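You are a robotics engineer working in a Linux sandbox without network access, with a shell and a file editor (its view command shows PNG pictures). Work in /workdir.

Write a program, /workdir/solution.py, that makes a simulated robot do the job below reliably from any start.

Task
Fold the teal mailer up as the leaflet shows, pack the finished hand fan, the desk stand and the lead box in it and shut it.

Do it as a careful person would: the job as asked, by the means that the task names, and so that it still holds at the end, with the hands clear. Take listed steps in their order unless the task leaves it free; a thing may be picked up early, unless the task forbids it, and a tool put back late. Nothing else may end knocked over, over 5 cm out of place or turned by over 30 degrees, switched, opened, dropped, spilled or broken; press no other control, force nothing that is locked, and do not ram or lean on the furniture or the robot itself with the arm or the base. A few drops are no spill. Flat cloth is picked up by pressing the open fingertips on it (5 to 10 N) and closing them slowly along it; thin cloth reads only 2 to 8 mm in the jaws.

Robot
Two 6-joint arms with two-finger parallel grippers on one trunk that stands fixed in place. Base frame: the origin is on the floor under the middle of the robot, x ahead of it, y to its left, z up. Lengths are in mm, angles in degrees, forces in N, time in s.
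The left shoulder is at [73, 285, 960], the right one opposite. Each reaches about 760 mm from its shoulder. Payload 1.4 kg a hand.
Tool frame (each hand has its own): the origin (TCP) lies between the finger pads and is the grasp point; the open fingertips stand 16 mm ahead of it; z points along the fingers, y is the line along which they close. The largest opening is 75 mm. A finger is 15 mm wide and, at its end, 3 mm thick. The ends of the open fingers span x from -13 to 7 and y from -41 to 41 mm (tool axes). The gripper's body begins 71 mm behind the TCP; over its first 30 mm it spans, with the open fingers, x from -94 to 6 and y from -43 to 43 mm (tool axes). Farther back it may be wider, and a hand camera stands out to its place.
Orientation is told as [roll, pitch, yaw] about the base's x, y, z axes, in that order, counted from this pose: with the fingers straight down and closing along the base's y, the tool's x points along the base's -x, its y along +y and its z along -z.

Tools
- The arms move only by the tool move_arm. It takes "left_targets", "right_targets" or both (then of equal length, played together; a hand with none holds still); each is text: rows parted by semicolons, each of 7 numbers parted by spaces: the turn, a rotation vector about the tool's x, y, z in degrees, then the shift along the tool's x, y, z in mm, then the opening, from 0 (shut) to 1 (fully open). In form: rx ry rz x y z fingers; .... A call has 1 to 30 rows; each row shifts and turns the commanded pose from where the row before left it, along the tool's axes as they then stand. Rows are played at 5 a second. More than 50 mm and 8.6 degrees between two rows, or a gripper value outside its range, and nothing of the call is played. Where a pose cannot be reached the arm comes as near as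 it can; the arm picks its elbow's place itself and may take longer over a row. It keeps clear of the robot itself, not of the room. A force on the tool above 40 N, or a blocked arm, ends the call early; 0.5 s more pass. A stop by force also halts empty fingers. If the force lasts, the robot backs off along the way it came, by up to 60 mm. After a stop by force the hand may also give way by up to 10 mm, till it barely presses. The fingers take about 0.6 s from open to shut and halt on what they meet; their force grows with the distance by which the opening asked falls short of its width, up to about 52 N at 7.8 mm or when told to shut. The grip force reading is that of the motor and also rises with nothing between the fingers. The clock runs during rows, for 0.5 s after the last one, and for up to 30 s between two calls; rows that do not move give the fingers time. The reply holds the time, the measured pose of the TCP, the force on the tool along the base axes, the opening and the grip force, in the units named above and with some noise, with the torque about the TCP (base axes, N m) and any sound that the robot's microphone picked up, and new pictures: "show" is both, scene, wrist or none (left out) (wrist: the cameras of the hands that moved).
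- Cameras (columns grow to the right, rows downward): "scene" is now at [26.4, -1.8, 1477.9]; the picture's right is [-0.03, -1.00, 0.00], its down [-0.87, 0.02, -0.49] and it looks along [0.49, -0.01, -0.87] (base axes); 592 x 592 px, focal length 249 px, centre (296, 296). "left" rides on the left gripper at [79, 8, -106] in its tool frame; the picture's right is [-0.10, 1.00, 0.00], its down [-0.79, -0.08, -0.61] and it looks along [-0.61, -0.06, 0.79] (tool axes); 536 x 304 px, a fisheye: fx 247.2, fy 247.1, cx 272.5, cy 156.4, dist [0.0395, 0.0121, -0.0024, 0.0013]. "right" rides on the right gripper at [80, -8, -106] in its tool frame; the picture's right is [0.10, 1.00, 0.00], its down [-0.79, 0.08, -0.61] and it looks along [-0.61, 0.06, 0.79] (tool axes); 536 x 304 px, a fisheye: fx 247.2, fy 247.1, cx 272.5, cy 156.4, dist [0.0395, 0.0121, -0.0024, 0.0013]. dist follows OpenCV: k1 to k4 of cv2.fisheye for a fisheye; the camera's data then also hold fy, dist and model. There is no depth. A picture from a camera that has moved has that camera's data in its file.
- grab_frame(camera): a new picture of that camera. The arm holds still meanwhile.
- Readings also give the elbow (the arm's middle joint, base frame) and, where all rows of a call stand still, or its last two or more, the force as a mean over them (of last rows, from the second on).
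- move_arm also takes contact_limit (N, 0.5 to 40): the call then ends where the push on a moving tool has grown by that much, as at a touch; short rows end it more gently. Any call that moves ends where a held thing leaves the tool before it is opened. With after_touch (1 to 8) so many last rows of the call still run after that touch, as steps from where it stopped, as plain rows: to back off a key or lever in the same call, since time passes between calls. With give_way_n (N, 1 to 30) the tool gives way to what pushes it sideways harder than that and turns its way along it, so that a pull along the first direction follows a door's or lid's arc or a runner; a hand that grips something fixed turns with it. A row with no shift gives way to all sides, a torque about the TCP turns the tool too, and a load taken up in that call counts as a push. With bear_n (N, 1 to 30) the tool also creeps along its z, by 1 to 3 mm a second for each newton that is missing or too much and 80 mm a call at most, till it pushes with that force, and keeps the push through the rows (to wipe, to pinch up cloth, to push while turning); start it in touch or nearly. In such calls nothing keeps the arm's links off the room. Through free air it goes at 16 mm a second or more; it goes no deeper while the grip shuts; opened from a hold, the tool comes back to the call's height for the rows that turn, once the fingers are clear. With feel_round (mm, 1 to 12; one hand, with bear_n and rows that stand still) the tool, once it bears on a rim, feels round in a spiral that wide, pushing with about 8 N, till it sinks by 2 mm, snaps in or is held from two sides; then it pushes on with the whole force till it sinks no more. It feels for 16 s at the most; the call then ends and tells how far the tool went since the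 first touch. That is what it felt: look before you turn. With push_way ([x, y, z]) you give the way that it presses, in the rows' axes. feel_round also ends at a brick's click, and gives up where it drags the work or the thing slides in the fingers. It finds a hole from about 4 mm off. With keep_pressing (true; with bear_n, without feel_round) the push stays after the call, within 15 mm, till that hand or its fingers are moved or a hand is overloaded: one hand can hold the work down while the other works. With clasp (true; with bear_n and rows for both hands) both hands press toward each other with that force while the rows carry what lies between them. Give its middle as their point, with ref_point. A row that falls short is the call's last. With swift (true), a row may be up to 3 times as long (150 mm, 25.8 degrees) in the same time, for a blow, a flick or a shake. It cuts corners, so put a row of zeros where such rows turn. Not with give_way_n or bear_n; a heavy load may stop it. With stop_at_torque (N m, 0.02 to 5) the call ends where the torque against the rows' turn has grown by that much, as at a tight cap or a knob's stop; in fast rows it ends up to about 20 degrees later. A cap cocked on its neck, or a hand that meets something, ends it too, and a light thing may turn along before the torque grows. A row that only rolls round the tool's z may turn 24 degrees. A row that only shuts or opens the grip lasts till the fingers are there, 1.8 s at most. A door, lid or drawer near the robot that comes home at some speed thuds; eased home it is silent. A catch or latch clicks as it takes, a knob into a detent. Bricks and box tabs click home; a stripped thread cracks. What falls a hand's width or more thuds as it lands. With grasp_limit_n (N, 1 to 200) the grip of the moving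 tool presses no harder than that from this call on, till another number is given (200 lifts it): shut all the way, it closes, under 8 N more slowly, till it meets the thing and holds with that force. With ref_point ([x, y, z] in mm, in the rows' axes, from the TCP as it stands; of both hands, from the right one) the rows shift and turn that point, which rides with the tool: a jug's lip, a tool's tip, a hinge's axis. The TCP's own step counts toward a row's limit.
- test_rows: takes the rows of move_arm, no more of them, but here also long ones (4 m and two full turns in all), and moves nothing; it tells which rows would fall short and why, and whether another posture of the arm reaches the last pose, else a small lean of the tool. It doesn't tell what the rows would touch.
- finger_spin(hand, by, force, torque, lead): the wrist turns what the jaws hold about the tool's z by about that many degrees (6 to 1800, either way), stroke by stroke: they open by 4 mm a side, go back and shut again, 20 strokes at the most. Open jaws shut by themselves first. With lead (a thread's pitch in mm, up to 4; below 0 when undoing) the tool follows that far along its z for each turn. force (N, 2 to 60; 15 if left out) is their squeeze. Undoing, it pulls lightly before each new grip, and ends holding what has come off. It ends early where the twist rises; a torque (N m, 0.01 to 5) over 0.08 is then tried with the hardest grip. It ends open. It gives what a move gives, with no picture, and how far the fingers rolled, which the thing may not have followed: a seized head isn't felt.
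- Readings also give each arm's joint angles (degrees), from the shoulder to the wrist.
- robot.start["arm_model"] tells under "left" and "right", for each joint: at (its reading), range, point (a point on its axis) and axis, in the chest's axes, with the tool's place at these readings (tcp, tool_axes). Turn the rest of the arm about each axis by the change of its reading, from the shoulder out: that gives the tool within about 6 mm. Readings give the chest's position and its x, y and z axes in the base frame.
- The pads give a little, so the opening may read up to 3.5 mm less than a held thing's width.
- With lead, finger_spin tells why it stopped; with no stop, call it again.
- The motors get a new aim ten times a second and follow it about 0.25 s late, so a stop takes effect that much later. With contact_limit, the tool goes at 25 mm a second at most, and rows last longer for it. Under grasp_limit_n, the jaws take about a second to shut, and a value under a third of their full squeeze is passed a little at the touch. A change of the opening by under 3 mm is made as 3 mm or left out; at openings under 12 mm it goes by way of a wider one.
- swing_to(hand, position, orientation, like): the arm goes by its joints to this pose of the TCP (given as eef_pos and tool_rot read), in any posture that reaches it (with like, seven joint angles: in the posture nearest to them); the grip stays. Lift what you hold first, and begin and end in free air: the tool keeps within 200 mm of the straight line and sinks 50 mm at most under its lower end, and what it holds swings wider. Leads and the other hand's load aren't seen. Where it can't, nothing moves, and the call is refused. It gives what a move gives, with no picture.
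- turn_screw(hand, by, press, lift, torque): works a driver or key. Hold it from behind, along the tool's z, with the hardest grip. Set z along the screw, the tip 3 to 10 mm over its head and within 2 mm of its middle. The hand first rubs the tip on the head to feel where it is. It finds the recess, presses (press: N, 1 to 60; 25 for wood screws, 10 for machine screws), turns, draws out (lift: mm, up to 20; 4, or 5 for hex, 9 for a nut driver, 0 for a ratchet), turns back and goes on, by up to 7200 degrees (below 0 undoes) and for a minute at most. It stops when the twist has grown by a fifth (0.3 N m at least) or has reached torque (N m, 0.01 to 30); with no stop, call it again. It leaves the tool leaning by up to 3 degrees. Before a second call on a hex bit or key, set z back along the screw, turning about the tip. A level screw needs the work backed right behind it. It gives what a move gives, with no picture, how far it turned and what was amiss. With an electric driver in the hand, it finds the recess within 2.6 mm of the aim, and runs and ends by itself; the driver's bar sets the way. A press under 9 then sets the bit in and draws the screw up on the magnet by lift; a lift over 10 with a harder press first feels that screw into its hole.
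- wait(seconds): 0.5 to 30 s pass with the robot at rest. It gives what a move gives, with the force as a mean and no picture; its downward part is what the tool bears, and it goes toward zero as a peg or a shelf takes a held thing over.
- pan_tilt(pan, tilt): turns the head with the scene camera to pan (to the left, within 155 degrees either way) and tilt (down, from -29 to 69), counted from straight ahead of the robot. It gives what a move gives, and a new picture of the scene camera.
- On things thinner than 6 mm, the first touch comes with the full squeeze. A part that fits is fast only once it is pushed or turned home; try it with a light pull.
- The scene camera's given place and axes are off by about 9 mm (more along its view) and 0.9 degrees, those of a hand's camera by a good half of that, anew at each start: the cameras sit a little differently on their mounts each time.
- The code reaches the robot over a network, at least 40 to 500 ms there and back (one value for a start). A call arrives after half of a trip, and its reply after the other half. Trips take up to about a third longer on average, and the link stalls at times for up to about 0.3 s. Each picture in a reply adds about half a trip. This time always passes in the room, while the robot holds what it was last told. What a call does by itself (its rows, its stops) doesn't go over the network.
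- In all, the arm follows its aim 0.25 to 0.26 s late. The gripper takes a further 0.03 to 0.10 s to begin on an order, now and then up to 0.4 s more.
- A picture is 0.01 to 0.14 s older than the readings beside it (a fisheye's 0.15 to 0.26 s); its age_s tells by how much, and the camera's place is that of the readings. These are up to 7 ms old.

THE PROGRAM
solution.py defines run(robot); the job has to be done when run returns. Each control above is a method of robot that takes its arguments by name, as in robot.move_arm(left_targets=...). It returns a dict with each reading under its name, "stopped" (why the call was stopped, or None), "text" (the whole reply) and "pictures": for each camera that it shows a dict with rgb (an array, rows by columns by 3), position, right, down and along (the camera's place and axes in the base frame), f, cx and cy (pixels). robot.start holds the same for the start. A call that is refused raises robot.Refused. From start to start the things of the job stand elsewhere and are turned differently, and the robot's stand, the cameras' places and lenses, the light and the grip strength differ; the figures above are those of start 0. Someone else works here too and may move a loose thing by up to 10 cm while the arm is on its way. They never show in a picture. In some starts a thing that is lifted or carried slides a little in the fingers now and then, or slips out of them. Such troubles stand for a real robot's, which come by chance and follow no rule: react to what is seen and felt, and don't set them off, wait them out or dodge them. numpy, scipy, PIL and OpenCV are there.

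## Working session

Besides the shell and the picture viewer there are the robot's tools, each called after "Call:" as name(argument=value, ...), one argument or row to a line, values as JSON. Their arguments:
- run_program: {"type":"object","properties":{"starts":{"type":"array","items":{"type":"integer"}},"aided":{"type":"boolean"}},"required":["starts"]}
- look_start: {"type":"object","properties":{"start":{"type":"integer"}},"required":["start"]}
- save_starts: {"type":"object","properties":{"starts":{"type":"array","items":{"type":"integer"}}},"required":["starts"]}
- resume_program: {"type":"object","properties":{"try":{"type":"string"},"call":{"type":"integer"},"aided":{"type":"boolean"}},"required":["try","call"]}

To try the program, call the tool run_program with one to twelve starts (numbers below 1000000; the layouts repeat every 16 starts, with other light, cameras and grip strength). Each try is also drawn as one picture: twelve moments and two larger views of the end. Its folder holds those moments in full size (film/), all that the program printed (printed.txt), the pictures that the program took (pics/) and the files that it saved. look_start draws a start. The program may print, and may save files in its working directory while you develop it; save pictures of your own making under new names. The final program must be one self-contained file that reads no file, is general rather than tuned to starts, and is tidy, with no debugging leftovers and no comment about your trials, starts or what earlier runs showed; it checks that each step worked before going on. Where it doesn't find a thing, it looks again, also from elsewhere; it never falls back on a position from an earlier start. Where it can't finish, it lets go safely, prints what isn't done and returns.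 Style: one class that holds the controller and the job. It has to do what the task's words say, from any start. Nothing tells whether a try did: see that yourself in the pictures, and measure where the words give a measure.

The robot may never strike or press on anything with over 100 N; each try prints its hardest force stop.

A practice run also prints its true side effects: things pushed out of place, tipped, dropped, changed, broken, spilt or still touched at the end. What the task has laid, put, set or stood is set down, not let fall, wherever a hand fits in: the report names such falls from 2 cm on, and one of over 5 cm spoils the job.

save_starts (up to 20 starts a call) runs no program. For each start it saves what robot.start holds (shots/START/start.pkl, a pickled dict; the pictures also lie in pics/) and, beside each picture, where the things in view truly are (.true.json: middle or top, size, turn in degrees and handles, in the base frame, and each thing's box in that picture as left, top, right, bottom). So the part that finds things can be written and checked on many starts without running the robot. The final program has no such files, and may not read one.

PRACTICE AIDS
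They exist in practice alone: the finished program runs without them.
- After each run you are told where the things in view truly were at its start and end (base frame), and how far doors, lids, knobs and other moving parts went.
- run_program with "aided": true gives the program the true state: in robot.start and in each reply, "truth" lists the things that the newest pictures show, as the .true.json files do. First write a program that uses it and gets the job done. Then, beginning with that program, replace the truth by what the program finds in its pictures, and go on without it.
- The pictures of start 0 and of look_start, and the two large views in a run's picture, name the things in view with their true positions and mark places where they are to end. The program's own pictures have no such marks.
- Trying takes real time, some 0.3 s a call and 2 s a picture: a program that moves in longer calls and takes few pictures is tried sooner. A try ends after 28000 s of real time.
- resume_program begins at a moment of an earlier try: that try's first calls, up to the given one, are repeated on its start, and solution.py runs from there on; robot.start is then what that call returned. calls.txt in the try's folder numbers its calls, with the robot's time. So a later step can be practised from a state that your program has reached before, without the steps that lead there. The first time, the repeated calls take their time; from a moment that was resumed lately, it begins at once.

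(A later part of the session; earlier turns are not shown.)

View /workdir/view/a.png

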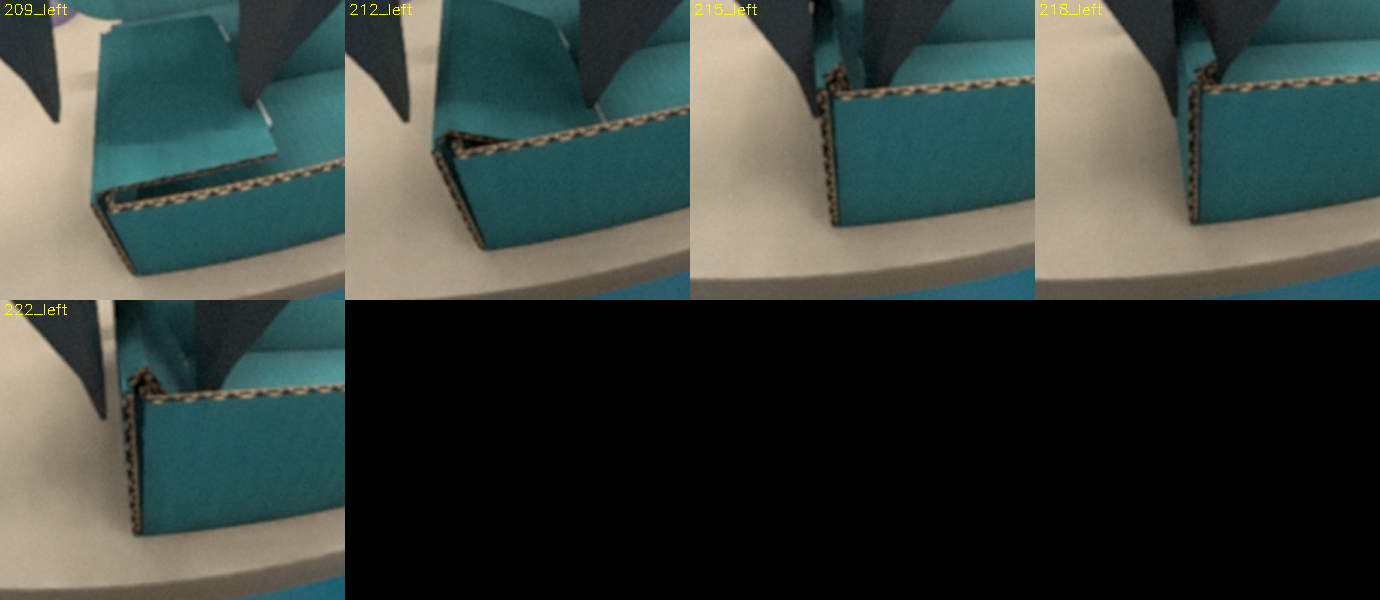

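```bash
cd /workdir; ls; ls dev
```

```text
dev
pics
runs
shots
solution.py
start0
view
base.py
cl.py
ctl.py
dbg.py
e1.py
e10.py
e11.py
e12.py
e13.py
e14.py
e15.py
e16.py
e17.py
e2.py
e3.py
e4.py
e5.py
e6.py
e7.py
e8.py
e9.py
fit0.py
fit1.py
fitf.py
fitk.py
fitk2.py
fitk3.py
fits.pkl
g0.py
g1.py
g2.py
g3.py
geo.py
jq.py
kin.py
layouts.pkl
mk.py
mk.sh
old_g2_a.txt
old_g2_b.txt
plan.py
sheet.py
sim.py
summ.py
t.py
t_ik.py
tips.py
tr.py
vis.py
```

```bash
cd /workdir; cat dev/g0.py dev/g1.py
```

```text
"""Fold the teal mailer, pack the fan, the desk stand and the lead box in it, and shut it.

Lengths are in mm and angles in degrees.  The box frame has its origin on the table under the
middle of the mailer's floor, x toward the lid, y to the left and z up.
"""
import math

import cv2
import numpy as np
from scipy.ndimage import map_coordinates
from scipy.spatial.transform import Rotation

HANDS = ('left', 'right')
SIDE = {'left': 1, 'right': -1}
OTHER = {'left': 'right', 'right': 'left'}
X, Y, Z = np.eye(3)
TIP, OUTER_TIP = (0, 0, 16), (0, 37.5, 16)                   # spots of the left tool
DOWN = np.diag([-1.0, 1.0, -1.0])
TABLE = 740.0
CARD = 3.0
FRONT_CREASE = np.array([-64, 0, 1.5])

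JOINT_RANGE = np.array([[-148, 173], [-88, 118], [2, 175], [-88, 88], [2, 178], [-118, 118]], float)
STIFFNESS = np.radians([75, 75, 75, 14, 12, 10])            # N m per degree
FRICTION = np.array([[0.27, 0.2, 0.15, 1.1, 0.75, 0.9],      # degrees that a moving joint trails,
                     [0, 0.26, 0.32, 1.0, 0, 0]])           # and how that grows with its load

# One half of the flat blank's outline, from the thumb notch round to the middle of the tuck flap.
OUTLINE = [(-128.3, 10), (-128.3, 109.8), (-125.8, 109.8), (-125.8, 144), (-112, 170), (-70, 170),
           (-65.5, 170), (-65.5, 179.5), (-61.5, 179.5), (-59, 249), (59, 249), (61.5, 179.5),
           (65.5, 179.5), (65.5, 170), (70, 170), (112, 170), (125.8, 144), (125.8, 109.8),
           (129, 109.8), (129, 101.7), (133, 101.7), (137.5, 116), (147, 131), (165, 147.5),
           (185, 158), (228, 158), (249, 101.7), (253.7, 101.7), (253.7, 98), (297, 98), (308, 93),
           (312, 83), (312, 0)]
BLANK = np.array(OUTLINE + [(x, -y) for x, y in OUTLINE[-2::-1]], float)


class Failed(Exception):
    """A step of the job could not be done."""


def vec(*values):
    return np.array(values, float)


def unit(v):
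    return np.asarray(v, float) / np.linalg.norm(v)


def turn(axis, degrees):
    return Rotation.from_rotvec(unit(axis) * math.radians(degrees)).as_matrix()


def from_rotvec(degrees):
    return Rotation.from_rotvec(np.radians(degrees)).as_matrix()


def to_rotvec(matrix):
    return np.degrees(Rotation.from_matrix(matrix).as_rotvec())


def sind(degrees):
    return math.sin(math.radians(degrees))


def cosd(degrees):
    return math.cos(math.radians(degrees))


def slant(tilt, toward=0.0):
    """The lean of a hand that is tilted outward and then swung round toward the robot."""
    return tilt * cosd(toward), tilt * sind(toward), -toward


def leaning(out, near=0.0, yaw=0.0):
    """The left tool's axes when it leans outward and toward the robot, with its camera turned outward."""
    return from_rotvec(vec(-out, -near, 0)) @ turn(Z, -yaw) @ DOWN


def forward(hand, q):
    """The TCP's place and axes at these six joint angles, and the Jacobian there (m, rad)."""
    s = SIDE[hand]
    points = np.array([[60, 0, 960], [80, 0, 960], [80, 0, 1224], [325, 0, 1284], [399, 0, 1284],
                       [399, 0, 1284]], float) + 300 * s * Y
    axes = np.array([-s * Z, Y, Y, Y, s * Z, -s * X])
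    turns = from_rotvec(axes * (q - vec(0, 0, 90, 0, 90, 0))[:, None])
    R, p = np.eye(3), np.zeros(3)
    for i in range(6):
        shift = points[i] - turns[i] @ points[i]
        points[i], axes[i] = R @ points[i] + p, R @ axes[i]
        p, R = R @ shift + p, R @ turns[i]
    p = R @ vec(565.3, 300 * s, 1240) + p
    return p, R @ np.column_stack([-Z, Y, X]), np.vstack([np.cross(axes, p - points).T / 1000, axes.T])


def inverse(hand, p, R):
    """The six joint angles for a pose of the TCP, or None where it is out of reach."""
    s = SIDE[hand]
    wrist = p - 166.3 * R[:, 2] - 44 * R[:, 0] - vec(60, 300 * s, 960)
    yaw = math.atan2(wrist[1], wrist[0])
    ahead, across = vec(math.cos(yaw), math.sin(yaw), 0), vec(-math.sin(yaw), math.cos(yaw), 0)
    pitch = math.atan2(-R[2, 2], R[:, 2] @ ahead)
    link = ahead * math.cos(pitch) - Z * math.sin(pitch)
    reach, height = (wrist - 74 * link) @ ahead - 20, (wrist - 74 * link)[2]
    upper, fore, span = 264.0, math.hypot(245, 60), math.hypot(reach, height)
    if not upper - fore < span < upper + fore:
        return None
    lift = math.atan2(height, reach) + math.acos((upper ** 2 + span ** 2 - fore ** 2) / (2 * upper * span))
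    slope = math.atan2(height - upper * math.sin(lift), reach - upper * math.cos(lift)) - math.atan2(60, 245)
    level = np.cross(across, link)
    roll = math.atan2(R[:, 0] @ np.cross(R[:, 2], level), R[:, 0] @ level)
    swing = math.asin(np.clip(R[:, 2] @ across, -1, 1))
    bend = (pitch + slope + math.pi) % (2 * math.pi) - math.pi
    return np.degrees([-s * yaw, math.pi / 2 - lift, lift - slope, bend, math.pi / 2 + s * swing, -s * roll])


def slack(hand, p, R):
    """How many degrees the nearest joint is from the end of its range at a pose."""
    q = inverse(hand, p, R)
    if q is None:
        return -99.0
    return float(min((q - JOINT_RANGE[:, 0]).min(), (JOINT_RANGE[:, 1] - q).min(), q[2] - 22))


def within_reach(hand, p, R):
    """This pose, or the nearest one that the arm reaches by leaning the tool about its fingertips."""
    across = np.cross(Z, p - vec(60, 300 * SIDE[hand], 0))
    for lean in sorted(range(-40, 41, 2), key=abs):
        leaned = turn(across, lean) @ R
        place = p + 16 * (R - leaned)[:, 2]
        if slack(hand, place, leaned) > 3:
            return place, leaned
    raise Failed(f'the {hand} hand cannot reach {np.round(p)}')


def project(picture, place, axes, points):
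    """Pixels of points for a camera at this place, with these axes (right, down, along)."""
    d = (points - place) @ axes
    if 'dist' not in picture:
        return d[..., :2] / np.maximum(d[..., 2:], 1.0) * picture['f'] + vec(picture['cx'], picture['cy'])
    r = np.hypot(d[..., 0], d[..., 1]) + 1e-9
    t = np.arctan2(r, d[..., 2])
    bent = t * np.polyval([*picture['dist'][::-1], 1], np.minimum(t, 1.5) ** 2)
    return d[..., :2] * (bent / r)[..., None] * vec(picture['f'], picture['fy']) + vec(picture['cx'], picture['cy'])


def sample(image, pixels):
    return map_coordinates(image, [pixels[..., 1] - 0.5, pixels[..., 0] - 0.5], order=1, cval=np.nan)


def colours(picture):
    """How teal, how bright and how blue each pixel is."""
    r, g, b = np.moveaxis(cv2.GaussianBlur(picture['rgb'].astype(np.float32), (0, 0), 0.7), -1, 0)
    return (g - r) / (g + r + 20), (r + g + b) / 3, (b - g) / (b + g + 20)


def camera_axes(picture):
    u, _, v = np.linalg.svd(np.column_stack([picture['right'], picture['down'], picture['along']]))
    return u @ v


def along_polygon(corners, spacing):
    """Points along a polygon's longer sides, and the sides' directions there."""
    points, ways = [], []
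    for a, b in zip(corners[:-1], corners[1:]):
        count = int(np.linalg.norm(b - a) / spacing - 0.4)
        points += [a + (b - a) * (i + 0.5) / count for i in range(count)]
        ways += [unit(b - a)] * max(count, 0)
    return np.array(points), np.array(ways)


class MailerJob:
    def __init__(self, robot):
        self.robot = robot
        self.reading = robot.start
        self.command = {hand: self.read_pose(hand) for hand in HANDS}
        self.goal = dict(self.command)
        self.opening = {hand: min(1.0, self.reading[hand + '_opening'] / 75) for hand in HANDS}
        self.heading = {hand: np.zeros(6) for hand in HANDS}
        self.push = {hand: np.zeros(3) for hand in HANDS}
        self.trim = {hand: np.zeros(6) for hand in HANDS}
        self.error = {hand: np.zeros(24) for hand in HANDS}
        self.origin, self.yaw = vec(350, 0, TABLE), 0.0
        self.head = self.held = None

    # ------------------------------------------------------------------ the arms

    def call(self, control, **arguments):
        reply = getattr(self.robot, control)(**arguments)
        if 'left_eef_pos' in reply:
            self.reading = reply
        return reply

    def read_pose(self, hand):
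        angles = Rotation.from_euler('xyz', self.reading[hand + '_tool_rot'], degrees=True)
        return vec(*self.reading[hand + '_eef_pos']), angles.as_matrix() @ DOWN

    def read_joints(self, hand):
        q = inverse(hand, *self.read_pose(hand))
        return np.delete(vec(*self.reading[hand + '_joint angles']), 2) if q is None else q

    @staticmethod
    def weight_torque(hand, q):
        """The torque that a kilogram at the hand's middle puts on each joint."""
        _, R, J = forward(hand, q)
        return -9.81 * (J[2] + np.cross(J[3:].T, R @ vec(-0.04, 0, -0.11))[:, 2])

    def trail(self, hand, q):
        """By how much friction holds each joint back from its command."""
        return (FRICTION[0] + FRICTION[1] * np.abs(self.weight_torque(hand, q))) * self.heading[hand]

    def misreading(self, hand, q):
        """By how much the joints truly stand off their readings: an offset and a sag."""
        return self.error[hand][:6] + self.error[hand][6:12] * self.weight_torque(hand, q)

    def pose(self, hand):
        """Where the TCP truly is."""
        q = self.read_joints(hand)
        return forward(hand, q + self.misreading(hand, q))[:2]

    def joints_for(self, hand, p, R):
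        """The readings at which the TCP truly has this pose."""
        q = inverse(hand, *within_reach(hand, p, R))
        return q - self.misreading(hand, q - self.misreading(hand, q))

    def swing(self, hand, p, R):
        """Go to a pose through free air, which also makes the commanded pose known."""
        q = self.joints_for(hand, p, R)
        self.heading[hand] = np.sign(q - self.read_joints(hand))
        self.command[hand] = forward(hand, q + self.trail(hand, q))[:2]
        angles = Rotation.from_matrix(self.command[hand][1] @ DOWN).as_euler('xyz', degrees=True)
        self.call('swing_to', hand=hand, position=self.command[hand][0].tolist(), orientation=angles.tolist(),
                  like=np.insert(q, 2, 0).tolist())
        self.goal[hand], self.push[hand], self.trim[hand] = (p, R), np.zeros(3), np.zeros(6)

    def move(self, left=None, right=None, step=25.0, show=None, **options):
        """Take one hand or both through waypoints (place, axes, opening, force on the work).

        What a waypoint leaves out stays as it is.  Each joint is led by what friction and the
        force will hold it back.
        """
        ways = {}
        for hand, way in (('left', left), ('right', right)):
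            if way is not None:
                ways[hand] = [(*self.goal[hand], self.opening[hand], self.push[hand])]
                for point in way:
                    point = (*point, None, None, None, None)[:4]
                    ways[hand].append(tuple(old if new is None else new for old, new in zip(ways[hand][-1], point)))
        rows = {hand: [] for hand in ways}
        for i in range(1, max(map(len, ways.values()))):
            legs = {hand: (way[min(i, len(way)) - 1], way[min(i, len(way) - 1)]) for hand, way in ways.items()}
            count = max(max((np.linalg.norm(b[0] - a[0]) + 2.5 * np.linalg.norm(b[3] - a[3])) / step,
                            np.linalg.norm(to_rotvec(a[1].T @ b[1])) / 6.5, 1) for a, b in legs.values())
            for hand, (a, b) in legs.items():
                spin = to_rotvec(a[1].T @ b[1])
                rows[hand] += [(a[0] + t * (b[0] - a[0]), a[1] @ from_rotvec(t * spin), b[2], a[3] + t * (b[3] - a[3]))
                               for t in np.linspace(0, 1, math.ceil(count - 1e-6) + 1)[1:]]
        total = len(next(iter(rows.values())))
        for first in range(0, total, 24):
            aims = {hand: [self.aim(hand, *row) for row in rows[hand][first:first + 24]] for hand in ways}
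            last = first + 24 >= total
            reply = self.play(aims, **options, **({'show': show} if show and last else {}))
            if reply['stopped']:
                break
        return reply

    def aim(self, hand, p, R, opening, push):
        """The pose to command so that the hand comes to (p, R) and pushes with this force."""
        q = self.joints_for(hand, p, R)
        arm = forward(hand, q)[2].T @ np.vstack([np.eye(3), np.cross(R[:, 2] * 0.016, np.eye(3)).T])
        change = q - self.joints_for(hand, *self.goal[hand])
        self.heading[hand] = np.clip(self.heading[hand] + change / 0.15, -1, 1)
        self.goal[hand], self.opening[hand], self.push[hand] = (p, R), opening, push
        q = q + self.trail(hand, q) + arm @ push / STIFFNESS + self.trim[hand]
        return (*forward(hand, np.clip(q, JOINT_RANGE[:, 0] + 1, JOINT_RANGE[:, 1] - 1))[:2], opening)

    def play(self, aims, **options):
        """Send commanded poses as rows, halving those that are too long for one row."""
        texts = {hand: [] for hand in aims}
        for i in range(len(next(iter(aims.values())))):
            parts = max(max(np.linalg.norm(aims[hand][i][0] - self.command[hand][0]) / 48,
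                            np.linalg.norm(to_rotvec(self.command[hand][1].T @ aims[hand][i][1])) / 8.4, 1)
                        for hand in aims)
            parts = math.ceil(parts)
            for hand in aims:
                (p0, R0), (p1, R1, opening) = self.command[hand], aims[hand][i]
                spin = to_rotvec(R0.T @ R1) / parts
                for k in range(parts):
                    shift = (R0 @ from_rotvec(spin * k)).T @ (p1 - p0) / parts
                    texts[hand].append(' '.join(f'{v:.3f}' for v in (*spin, *shift, opening)))
                self.command[hand] = (p1, R1)
        for first in range(0, len(texts[hand]), 30):
            reply = self.call('move_arm', **{h + '_targets': '; '.join(texts[h][first:first + 30]) for h in aims},
                              **options)
            if reply['stopped'] or 'short' in reply['text']:
                for h in aims:
                    self.command[h], self.goal[h] = self.read_pose(h), self.pose(h)
                    self.push[h], self.trim[h], self.heading[h] = np.zeros(3), np.zeros(6), np.zeros(6)
                return dict(reply, stopped=reply['stopped'] or 'fell short')
        return reply

    def settle(self, *hands, within=1.5, tries=3):
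        """Take out what is left of the joints' lag while the hands are in free air."""
        for _ in range(tries):
            late = [h for h in hands if np.linalg.norm(self.pose(h)[0] - self.goal[h][0]) > within]
            if not late:
                return
            for hand in late:
                lag = self.joints_for(hand, *self.goal[hand]) - self.read_joints(hand)
                far = np.abs(lag) > vec(0.08, 0.08, 0.1, 0.2, 0.2, 0.4)
                onward = far & (lag * self.heading[hand] > 0.9 * np.abs(lag))
                self.trim[hand] = np.clip(self.trim[hand] + np.where(onward, lag, 0), -2, 2)
                self.heading[hand] = np.where(far, np.sign(lag), self.heading[hand])
            self.move(**{hand: [()] for hand in late})

    # ------------------------------------------------------------------ frames

    def axes(self):
        return turn(Z, self.yaw)

    def to_base(self, point):
        return self.origin + np.asarray(point, float) @ self.axes().T

    def to_box(self, point):
        return (point - self.origin) @ self.axes()

    def at(self, point, R, opening=None, push=(0, 0, 0), spot=(0, 0, 16)):
        """The waypoint that puts a spot of the tool at a point of the box frame."""
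        R = self.axes() @ R
        return self.to_base(point) - R @ vec(*spot), R, opening, self.axes() @ vec(*push)

    def where(self, hand, spot=(0, 0, 16)):
        p, R = self.pose(hand)
        return self.to_box(p + R @ vec(*spot))

    # ------------------------------------------------------------------ the cameras

    def shot(self, camera, reply=None):
        """A picture, with the camera's calibrated place and axes added to it."""
        reply = reply or self.call('grab_frame', camera=camera)
        picture = dict(reply['pictures'][camera], name=camera)
        picture['teal'], picture['bright'], picture['blue'] = colours(picture)
        place, axes = vec(*picture['position']), camera_axes(picture)
        if camera == 'scene':
            picture['view'] = self.head or (place, axes)
        else:
            p, R = self.read_pose(camera)
            picture['joints'], picture['mount'] = self.read_joints(camera), (R.T @ (place - p), R.T @ axes)
            picture['view'] = self.hand_view(picture, self.error[camera])
        return picture

    def hand_view(self, picture, error):
        hand, q = picture['name'], picture['joints']
        p, R, _ = forward(hand, q + error[:6] + error[6:12] * self.weight_torque(hand, q))
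        return p + R @ (picture['mount'][0] + error[12:15]), R @ from_rotvec(error[15:18]) @ picture['mount'][1]

    def find_blank(self, picture):
        """Place the flat blank by laying its shape over the teal on the table."""
        cell = 4.0
        xs, ys = np.arange(-60, 980, cell), np.arange(-640, 640, cell)
        ground = np.stack(np.broadcast_arrays(xs[:, None], ys[None], TABLE), -1)
        teal = ((picture['teal'] > 0.12) & (picture['blue'] < 0.09)).astype(np.float32)
        teal = np.nan_to_num(sample(teal, project(picture, *picture['view'], ground)))
        best = (0.0,)
        for yaw in range(-70, 71, 2):
            shape = np.zeros((190, 190), np.float32)
            corners = (BLANK @ turn(Z, yaw)[:2, :2].T / cell + 95)[:, ::-1]
            cv2.fillPoly(shape, [np.round(corners * 16).astype(np.int32)], 1, shift=4)
            shape = (2 * shape - cv2.dilate(shape, np.ones((9, 9)))) / shape.sum()
            score = cv2.filter2D(teal, -1, shape, borderType=cv2.BORDER_CONSTANT)
            i, j = np.unravel_index(score.argmax(), score.shape)
            best = max(best, (score[i, j], xs[i], ys[j], yaw))
        if best[0] < 0.7:
            return False
        self.origin, self.yaw = vec(best[1], best[2], TABLE), float(best[3])
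        return True

    def fit_blank(self, picture):
        """The camera's place and axes in the box frame, from the flat blank's outline.

        Also gives the weight matrix of that estimate; None where too little of the outline shows.
        """
        points, ways = along_polygon(np.c_[BLANK, np.full(len(BLANK), CARD)], 6)
        outward = np.cross(Z, ways)
        place, axes = self.to_box(picture['view'][0]), self.axes().T @ picture['view'][1]
        spread = vec(20, 20, 20, 5, 5, 5) if picture['name'] != 'scene' else vec(15, 15, 15, 2, 2, 2)

        def pixels(x, p):
            return project(picture, place + x[:3], from_rotvec(x[3:]) @ axes, p)

        x = np.zeros(6)
        for reach in (30, 25, 20, 12, 8, 5, 4, 3) if picture['name'] != 'scene' else (8, 5, 3, 3):
            uv = pixels(x, points)
            normal = (pixels(x, points + ways) - uv)[:, ::-1] * vec(1, -1)
            normal /= np.linalg.norm(normal, axis=1)[:, None]
            normal *= np.sign(np.sum(normal * (pixels(x, points + outward) - uv), 1))[:, None]
            s = np.arange(-reach - 3, reach + 3.1, 0.5)
            line = uv[:, None] + s[None, :, None] * normal[:, None]
            teal, bright = sample(picture['teal'], line), sample(picture['bright'], line)
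            border = (teal[:, :-12] > 0.13) & (teal[:, 12:] < 0.04) & (bright[:, 12:] > 0.9 * bright[:, :-12])
            drop = np.nan_to_num(np.where(border, teal[:, 4:-8] - teal[:, 8:-4], 0))
            drop *= np.exp(-0.5 * (s[6:-6] / reach) ** 2)
            good = drop.max(1) > 0.03
            if good.sum() < 40:
                return None
            first = drop.argmax(1)[good]
            across = np.take_along_axis(teal[good], first[:, None] + np.arange(13), 1)
            share = np.clip((across - across[:, -1:]) / (across[:, :1] - across[:, -1:]), 0, 1).sum(1)
            found = uv[good] + (s[first] + 0.5 * share - 0.25)[:, None] * normal[good]
            prior = (reach / 3 / spread) ** 2
            for _ in range(4):
                miss = np.array([np.sum((pixels(x + 0.01 * d, points[good]) - found) * normal[good], 1)
                                 for d in np.vstack([np.zeros(6), np.eye(6)])])
                slope, weight = (miss[1:] - miss[0]) / 0.01, 1 / (1 + (4 * miss[0] / reach) ** 2)
                information = (slope * weight) @ slope.T + np.diag(prior)
                x = x - np.linalg.solve(information, slope @ (weight * miss[0]) + prior * x)
        if np.median(np.abs(miss[0])) > 0.8:
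            return None
        return place + x[:3], from_rotvec(x[3:]) @ axes, information

    @staticmethod
    def find_fingertips(pictures):
        """The pixels of the two open fingertips: the ends of what is dark in all of the pictures."""
        green = np.percentile([p['rgb'][..., 1] for p in pictures], 70, axis=0).astype(np.float32)
        green = cv2.resize(cv2.GaussianBlur(green, (0, 0), 0.6), None, fx=4, fy=4, interpolation=cv2.INTER_CUBIC)
        tips = []
        for sign in (-1, 1):
            u, v = np.round(4 * project(pictures[0], *pictures[0]['mount'], vec(7, 39 * sign, 16))).astype(int)
            window = green[v - 100:v + 200, u - 130:u + 130]
            dark = window < (np.percentile(window, 3) + np.percentile(window, 65)) / 2
            _, labels = cv2.connectedComponents(dark.astype(np.uint8))
            finger = np.bincount(labels[-1][labels[-1] > 0], minlength=1).argmax()
            rows, columns = np.nonzero((labels == finger) & dark)
            if not len(rows) or rows.min() == 0:
                return None
            tips.append(vec(columns[rows < rows.min() + 6].mean() + 0.5 + u - 130, rows.min() + v - 100) / 4)
        return np.array(tips)

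    def solve_calibration(self, sights, tips):
        """Fit both arms' misreadings, their cameras' mounts and the blank's place to the sights."""
        spread = np.r_[1, 2.5, 2.5, 3, 1.5, 2, 0.01, 0.6, 0.5, 0.6, 0.6, 0.1, 4, 4, 5, 0.4, 0.4, 0.4]
        usual = np.r_[np.zeros(6), 0, 0.3, 0, 0.9, 0.6, 0, np.zeros(6)]
        loose = np.diag(vec(1.0, 1.0, 1.0, 0.2, 0.2, 0.2) ** 2)
        weights = [np.linalg.cholesky(np.linalg.inv(np.linalg.inv(fit[2]) + loose)).T for _, fit in sights]

        def misses(x):
            errors = {'left': x[:18], 'right': x[18:36]}
            origin, axes = vec(x[36], x[37], TABLE), turn(Z, x[38])
            out = [(errors[hand] - usual) / spread for hand in HANDS]
            for (picture, fit), weight in zip(sights, weights):
                hand = picture['name']
                place, view = picture['view'] if hand == 'scene' else self.hand_view(picture, errors[hand])
                miss = np.r_[(place - origin) @ axes - fit[0], to_rotvec(axes.T @ view @ fit[1].T)]
                out.append(miss / vec(7, 7, 8, 0.7, 0.7, 0.7) if hand == 'scene' else weight @ miss)
            for hand in HANDS:
                picture = next(p for p, _ in sights if p['name'] == hand)
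                place, view = picture['mount'][0] + errors[hand][12:15], from_rotvec(errors[hand][15:18])
                seen = project(picture, place, view @ picture['mount'][1], np.array([[7, -39, 16], [7, 39, 16]]))
                out.append((seen - tips[hand]).ravel() / 0.5)
            return np.concatenate(out)

        x = np.r_[self.error['left'][:18], self.error['right'][:18], self.origin[:2], self.yaw]
        for _ in range(3):
            miss = misses(x)
            slope = np.array([misses(x + 0.01 * d) - miss for d in np.eye(len(x))]) / 0.01
            x = x - np.linalg.solve(slope @ slope.T, slope @ miss)
        self.error = {'left': x[:18], 'right': x[18:36]}
        self.origin, self.yaw = vec(x[36], x[37], TABLE), x[38]
        return misses(x)[36:]

    def park(self, *hands):
        self.move(**{hand: [(vec(240, 430 * SIDE[hand], 960), DOWN, 1.0, np.zeros(3))] for hand in hands}, step=45)

    def calibrate(self):
        """Find the blank and use it as the target that calibrates the arms and all three cameras."""
        for hand in HANDS:
            self.swing(hand, vec(240, 430 * SIDE[hand], 960), DOWN)
        scene = self.shot('scene', self.call('pan_tilt', pan=0, tilt=58))
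        if not self.find_blank(scene):
            raise Failed('the mailer was not found')
        sights, tips = [(scene, self.fit_blank(scene))], {}
        views = [((-10, 150, 90), 10, 0, 0), ((20, 120, 60), 45, 30, 0), ((60, 130, 90), 85, 0, 25),
                 ((150, 60, 70), 30, 0, -25), ((40, 10, 100), 50, -20, 10), ((0, 190, 50), 0, 35, -10)]
        for hand in HANDS:
            s, pictures = SIDE[hand], []
            for (x, y, z), yaw, inward, ahead in views:
                R = turn(X, -s * inward) @ turn(Y, -ahead) @ turn(Z, -s * yaw) @ DOWN
                point = self.to_base((x, s * y, z)) - 16 * R[:, 2]
                if slack(hand, point, R) > 8:
                    self.move(**{hand: [(point, R, 1.0), ()]}, step=45)
                    pictures.append(self.shot(hand))
            self.park(hand)
            tips[hand] = self.find_fingertips(pictures)
            sights += [(p, fit) for p in pictures for fit in [self.fit_blank(p)] if fit]
        miss = self.solve_calibration(sights, tips)
        self.head = self.to_base(sights[0][1][0]), self.axes() @ sights[0][1][1]
        self.goal = {hand: self.pose(hand) for hand in HANDS}
        self.debug('calibrated', len(sights), np.round(np.std(miss), 2), np.round(np.abs(miss).max(), 2), self.origin, self.yaw)
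```

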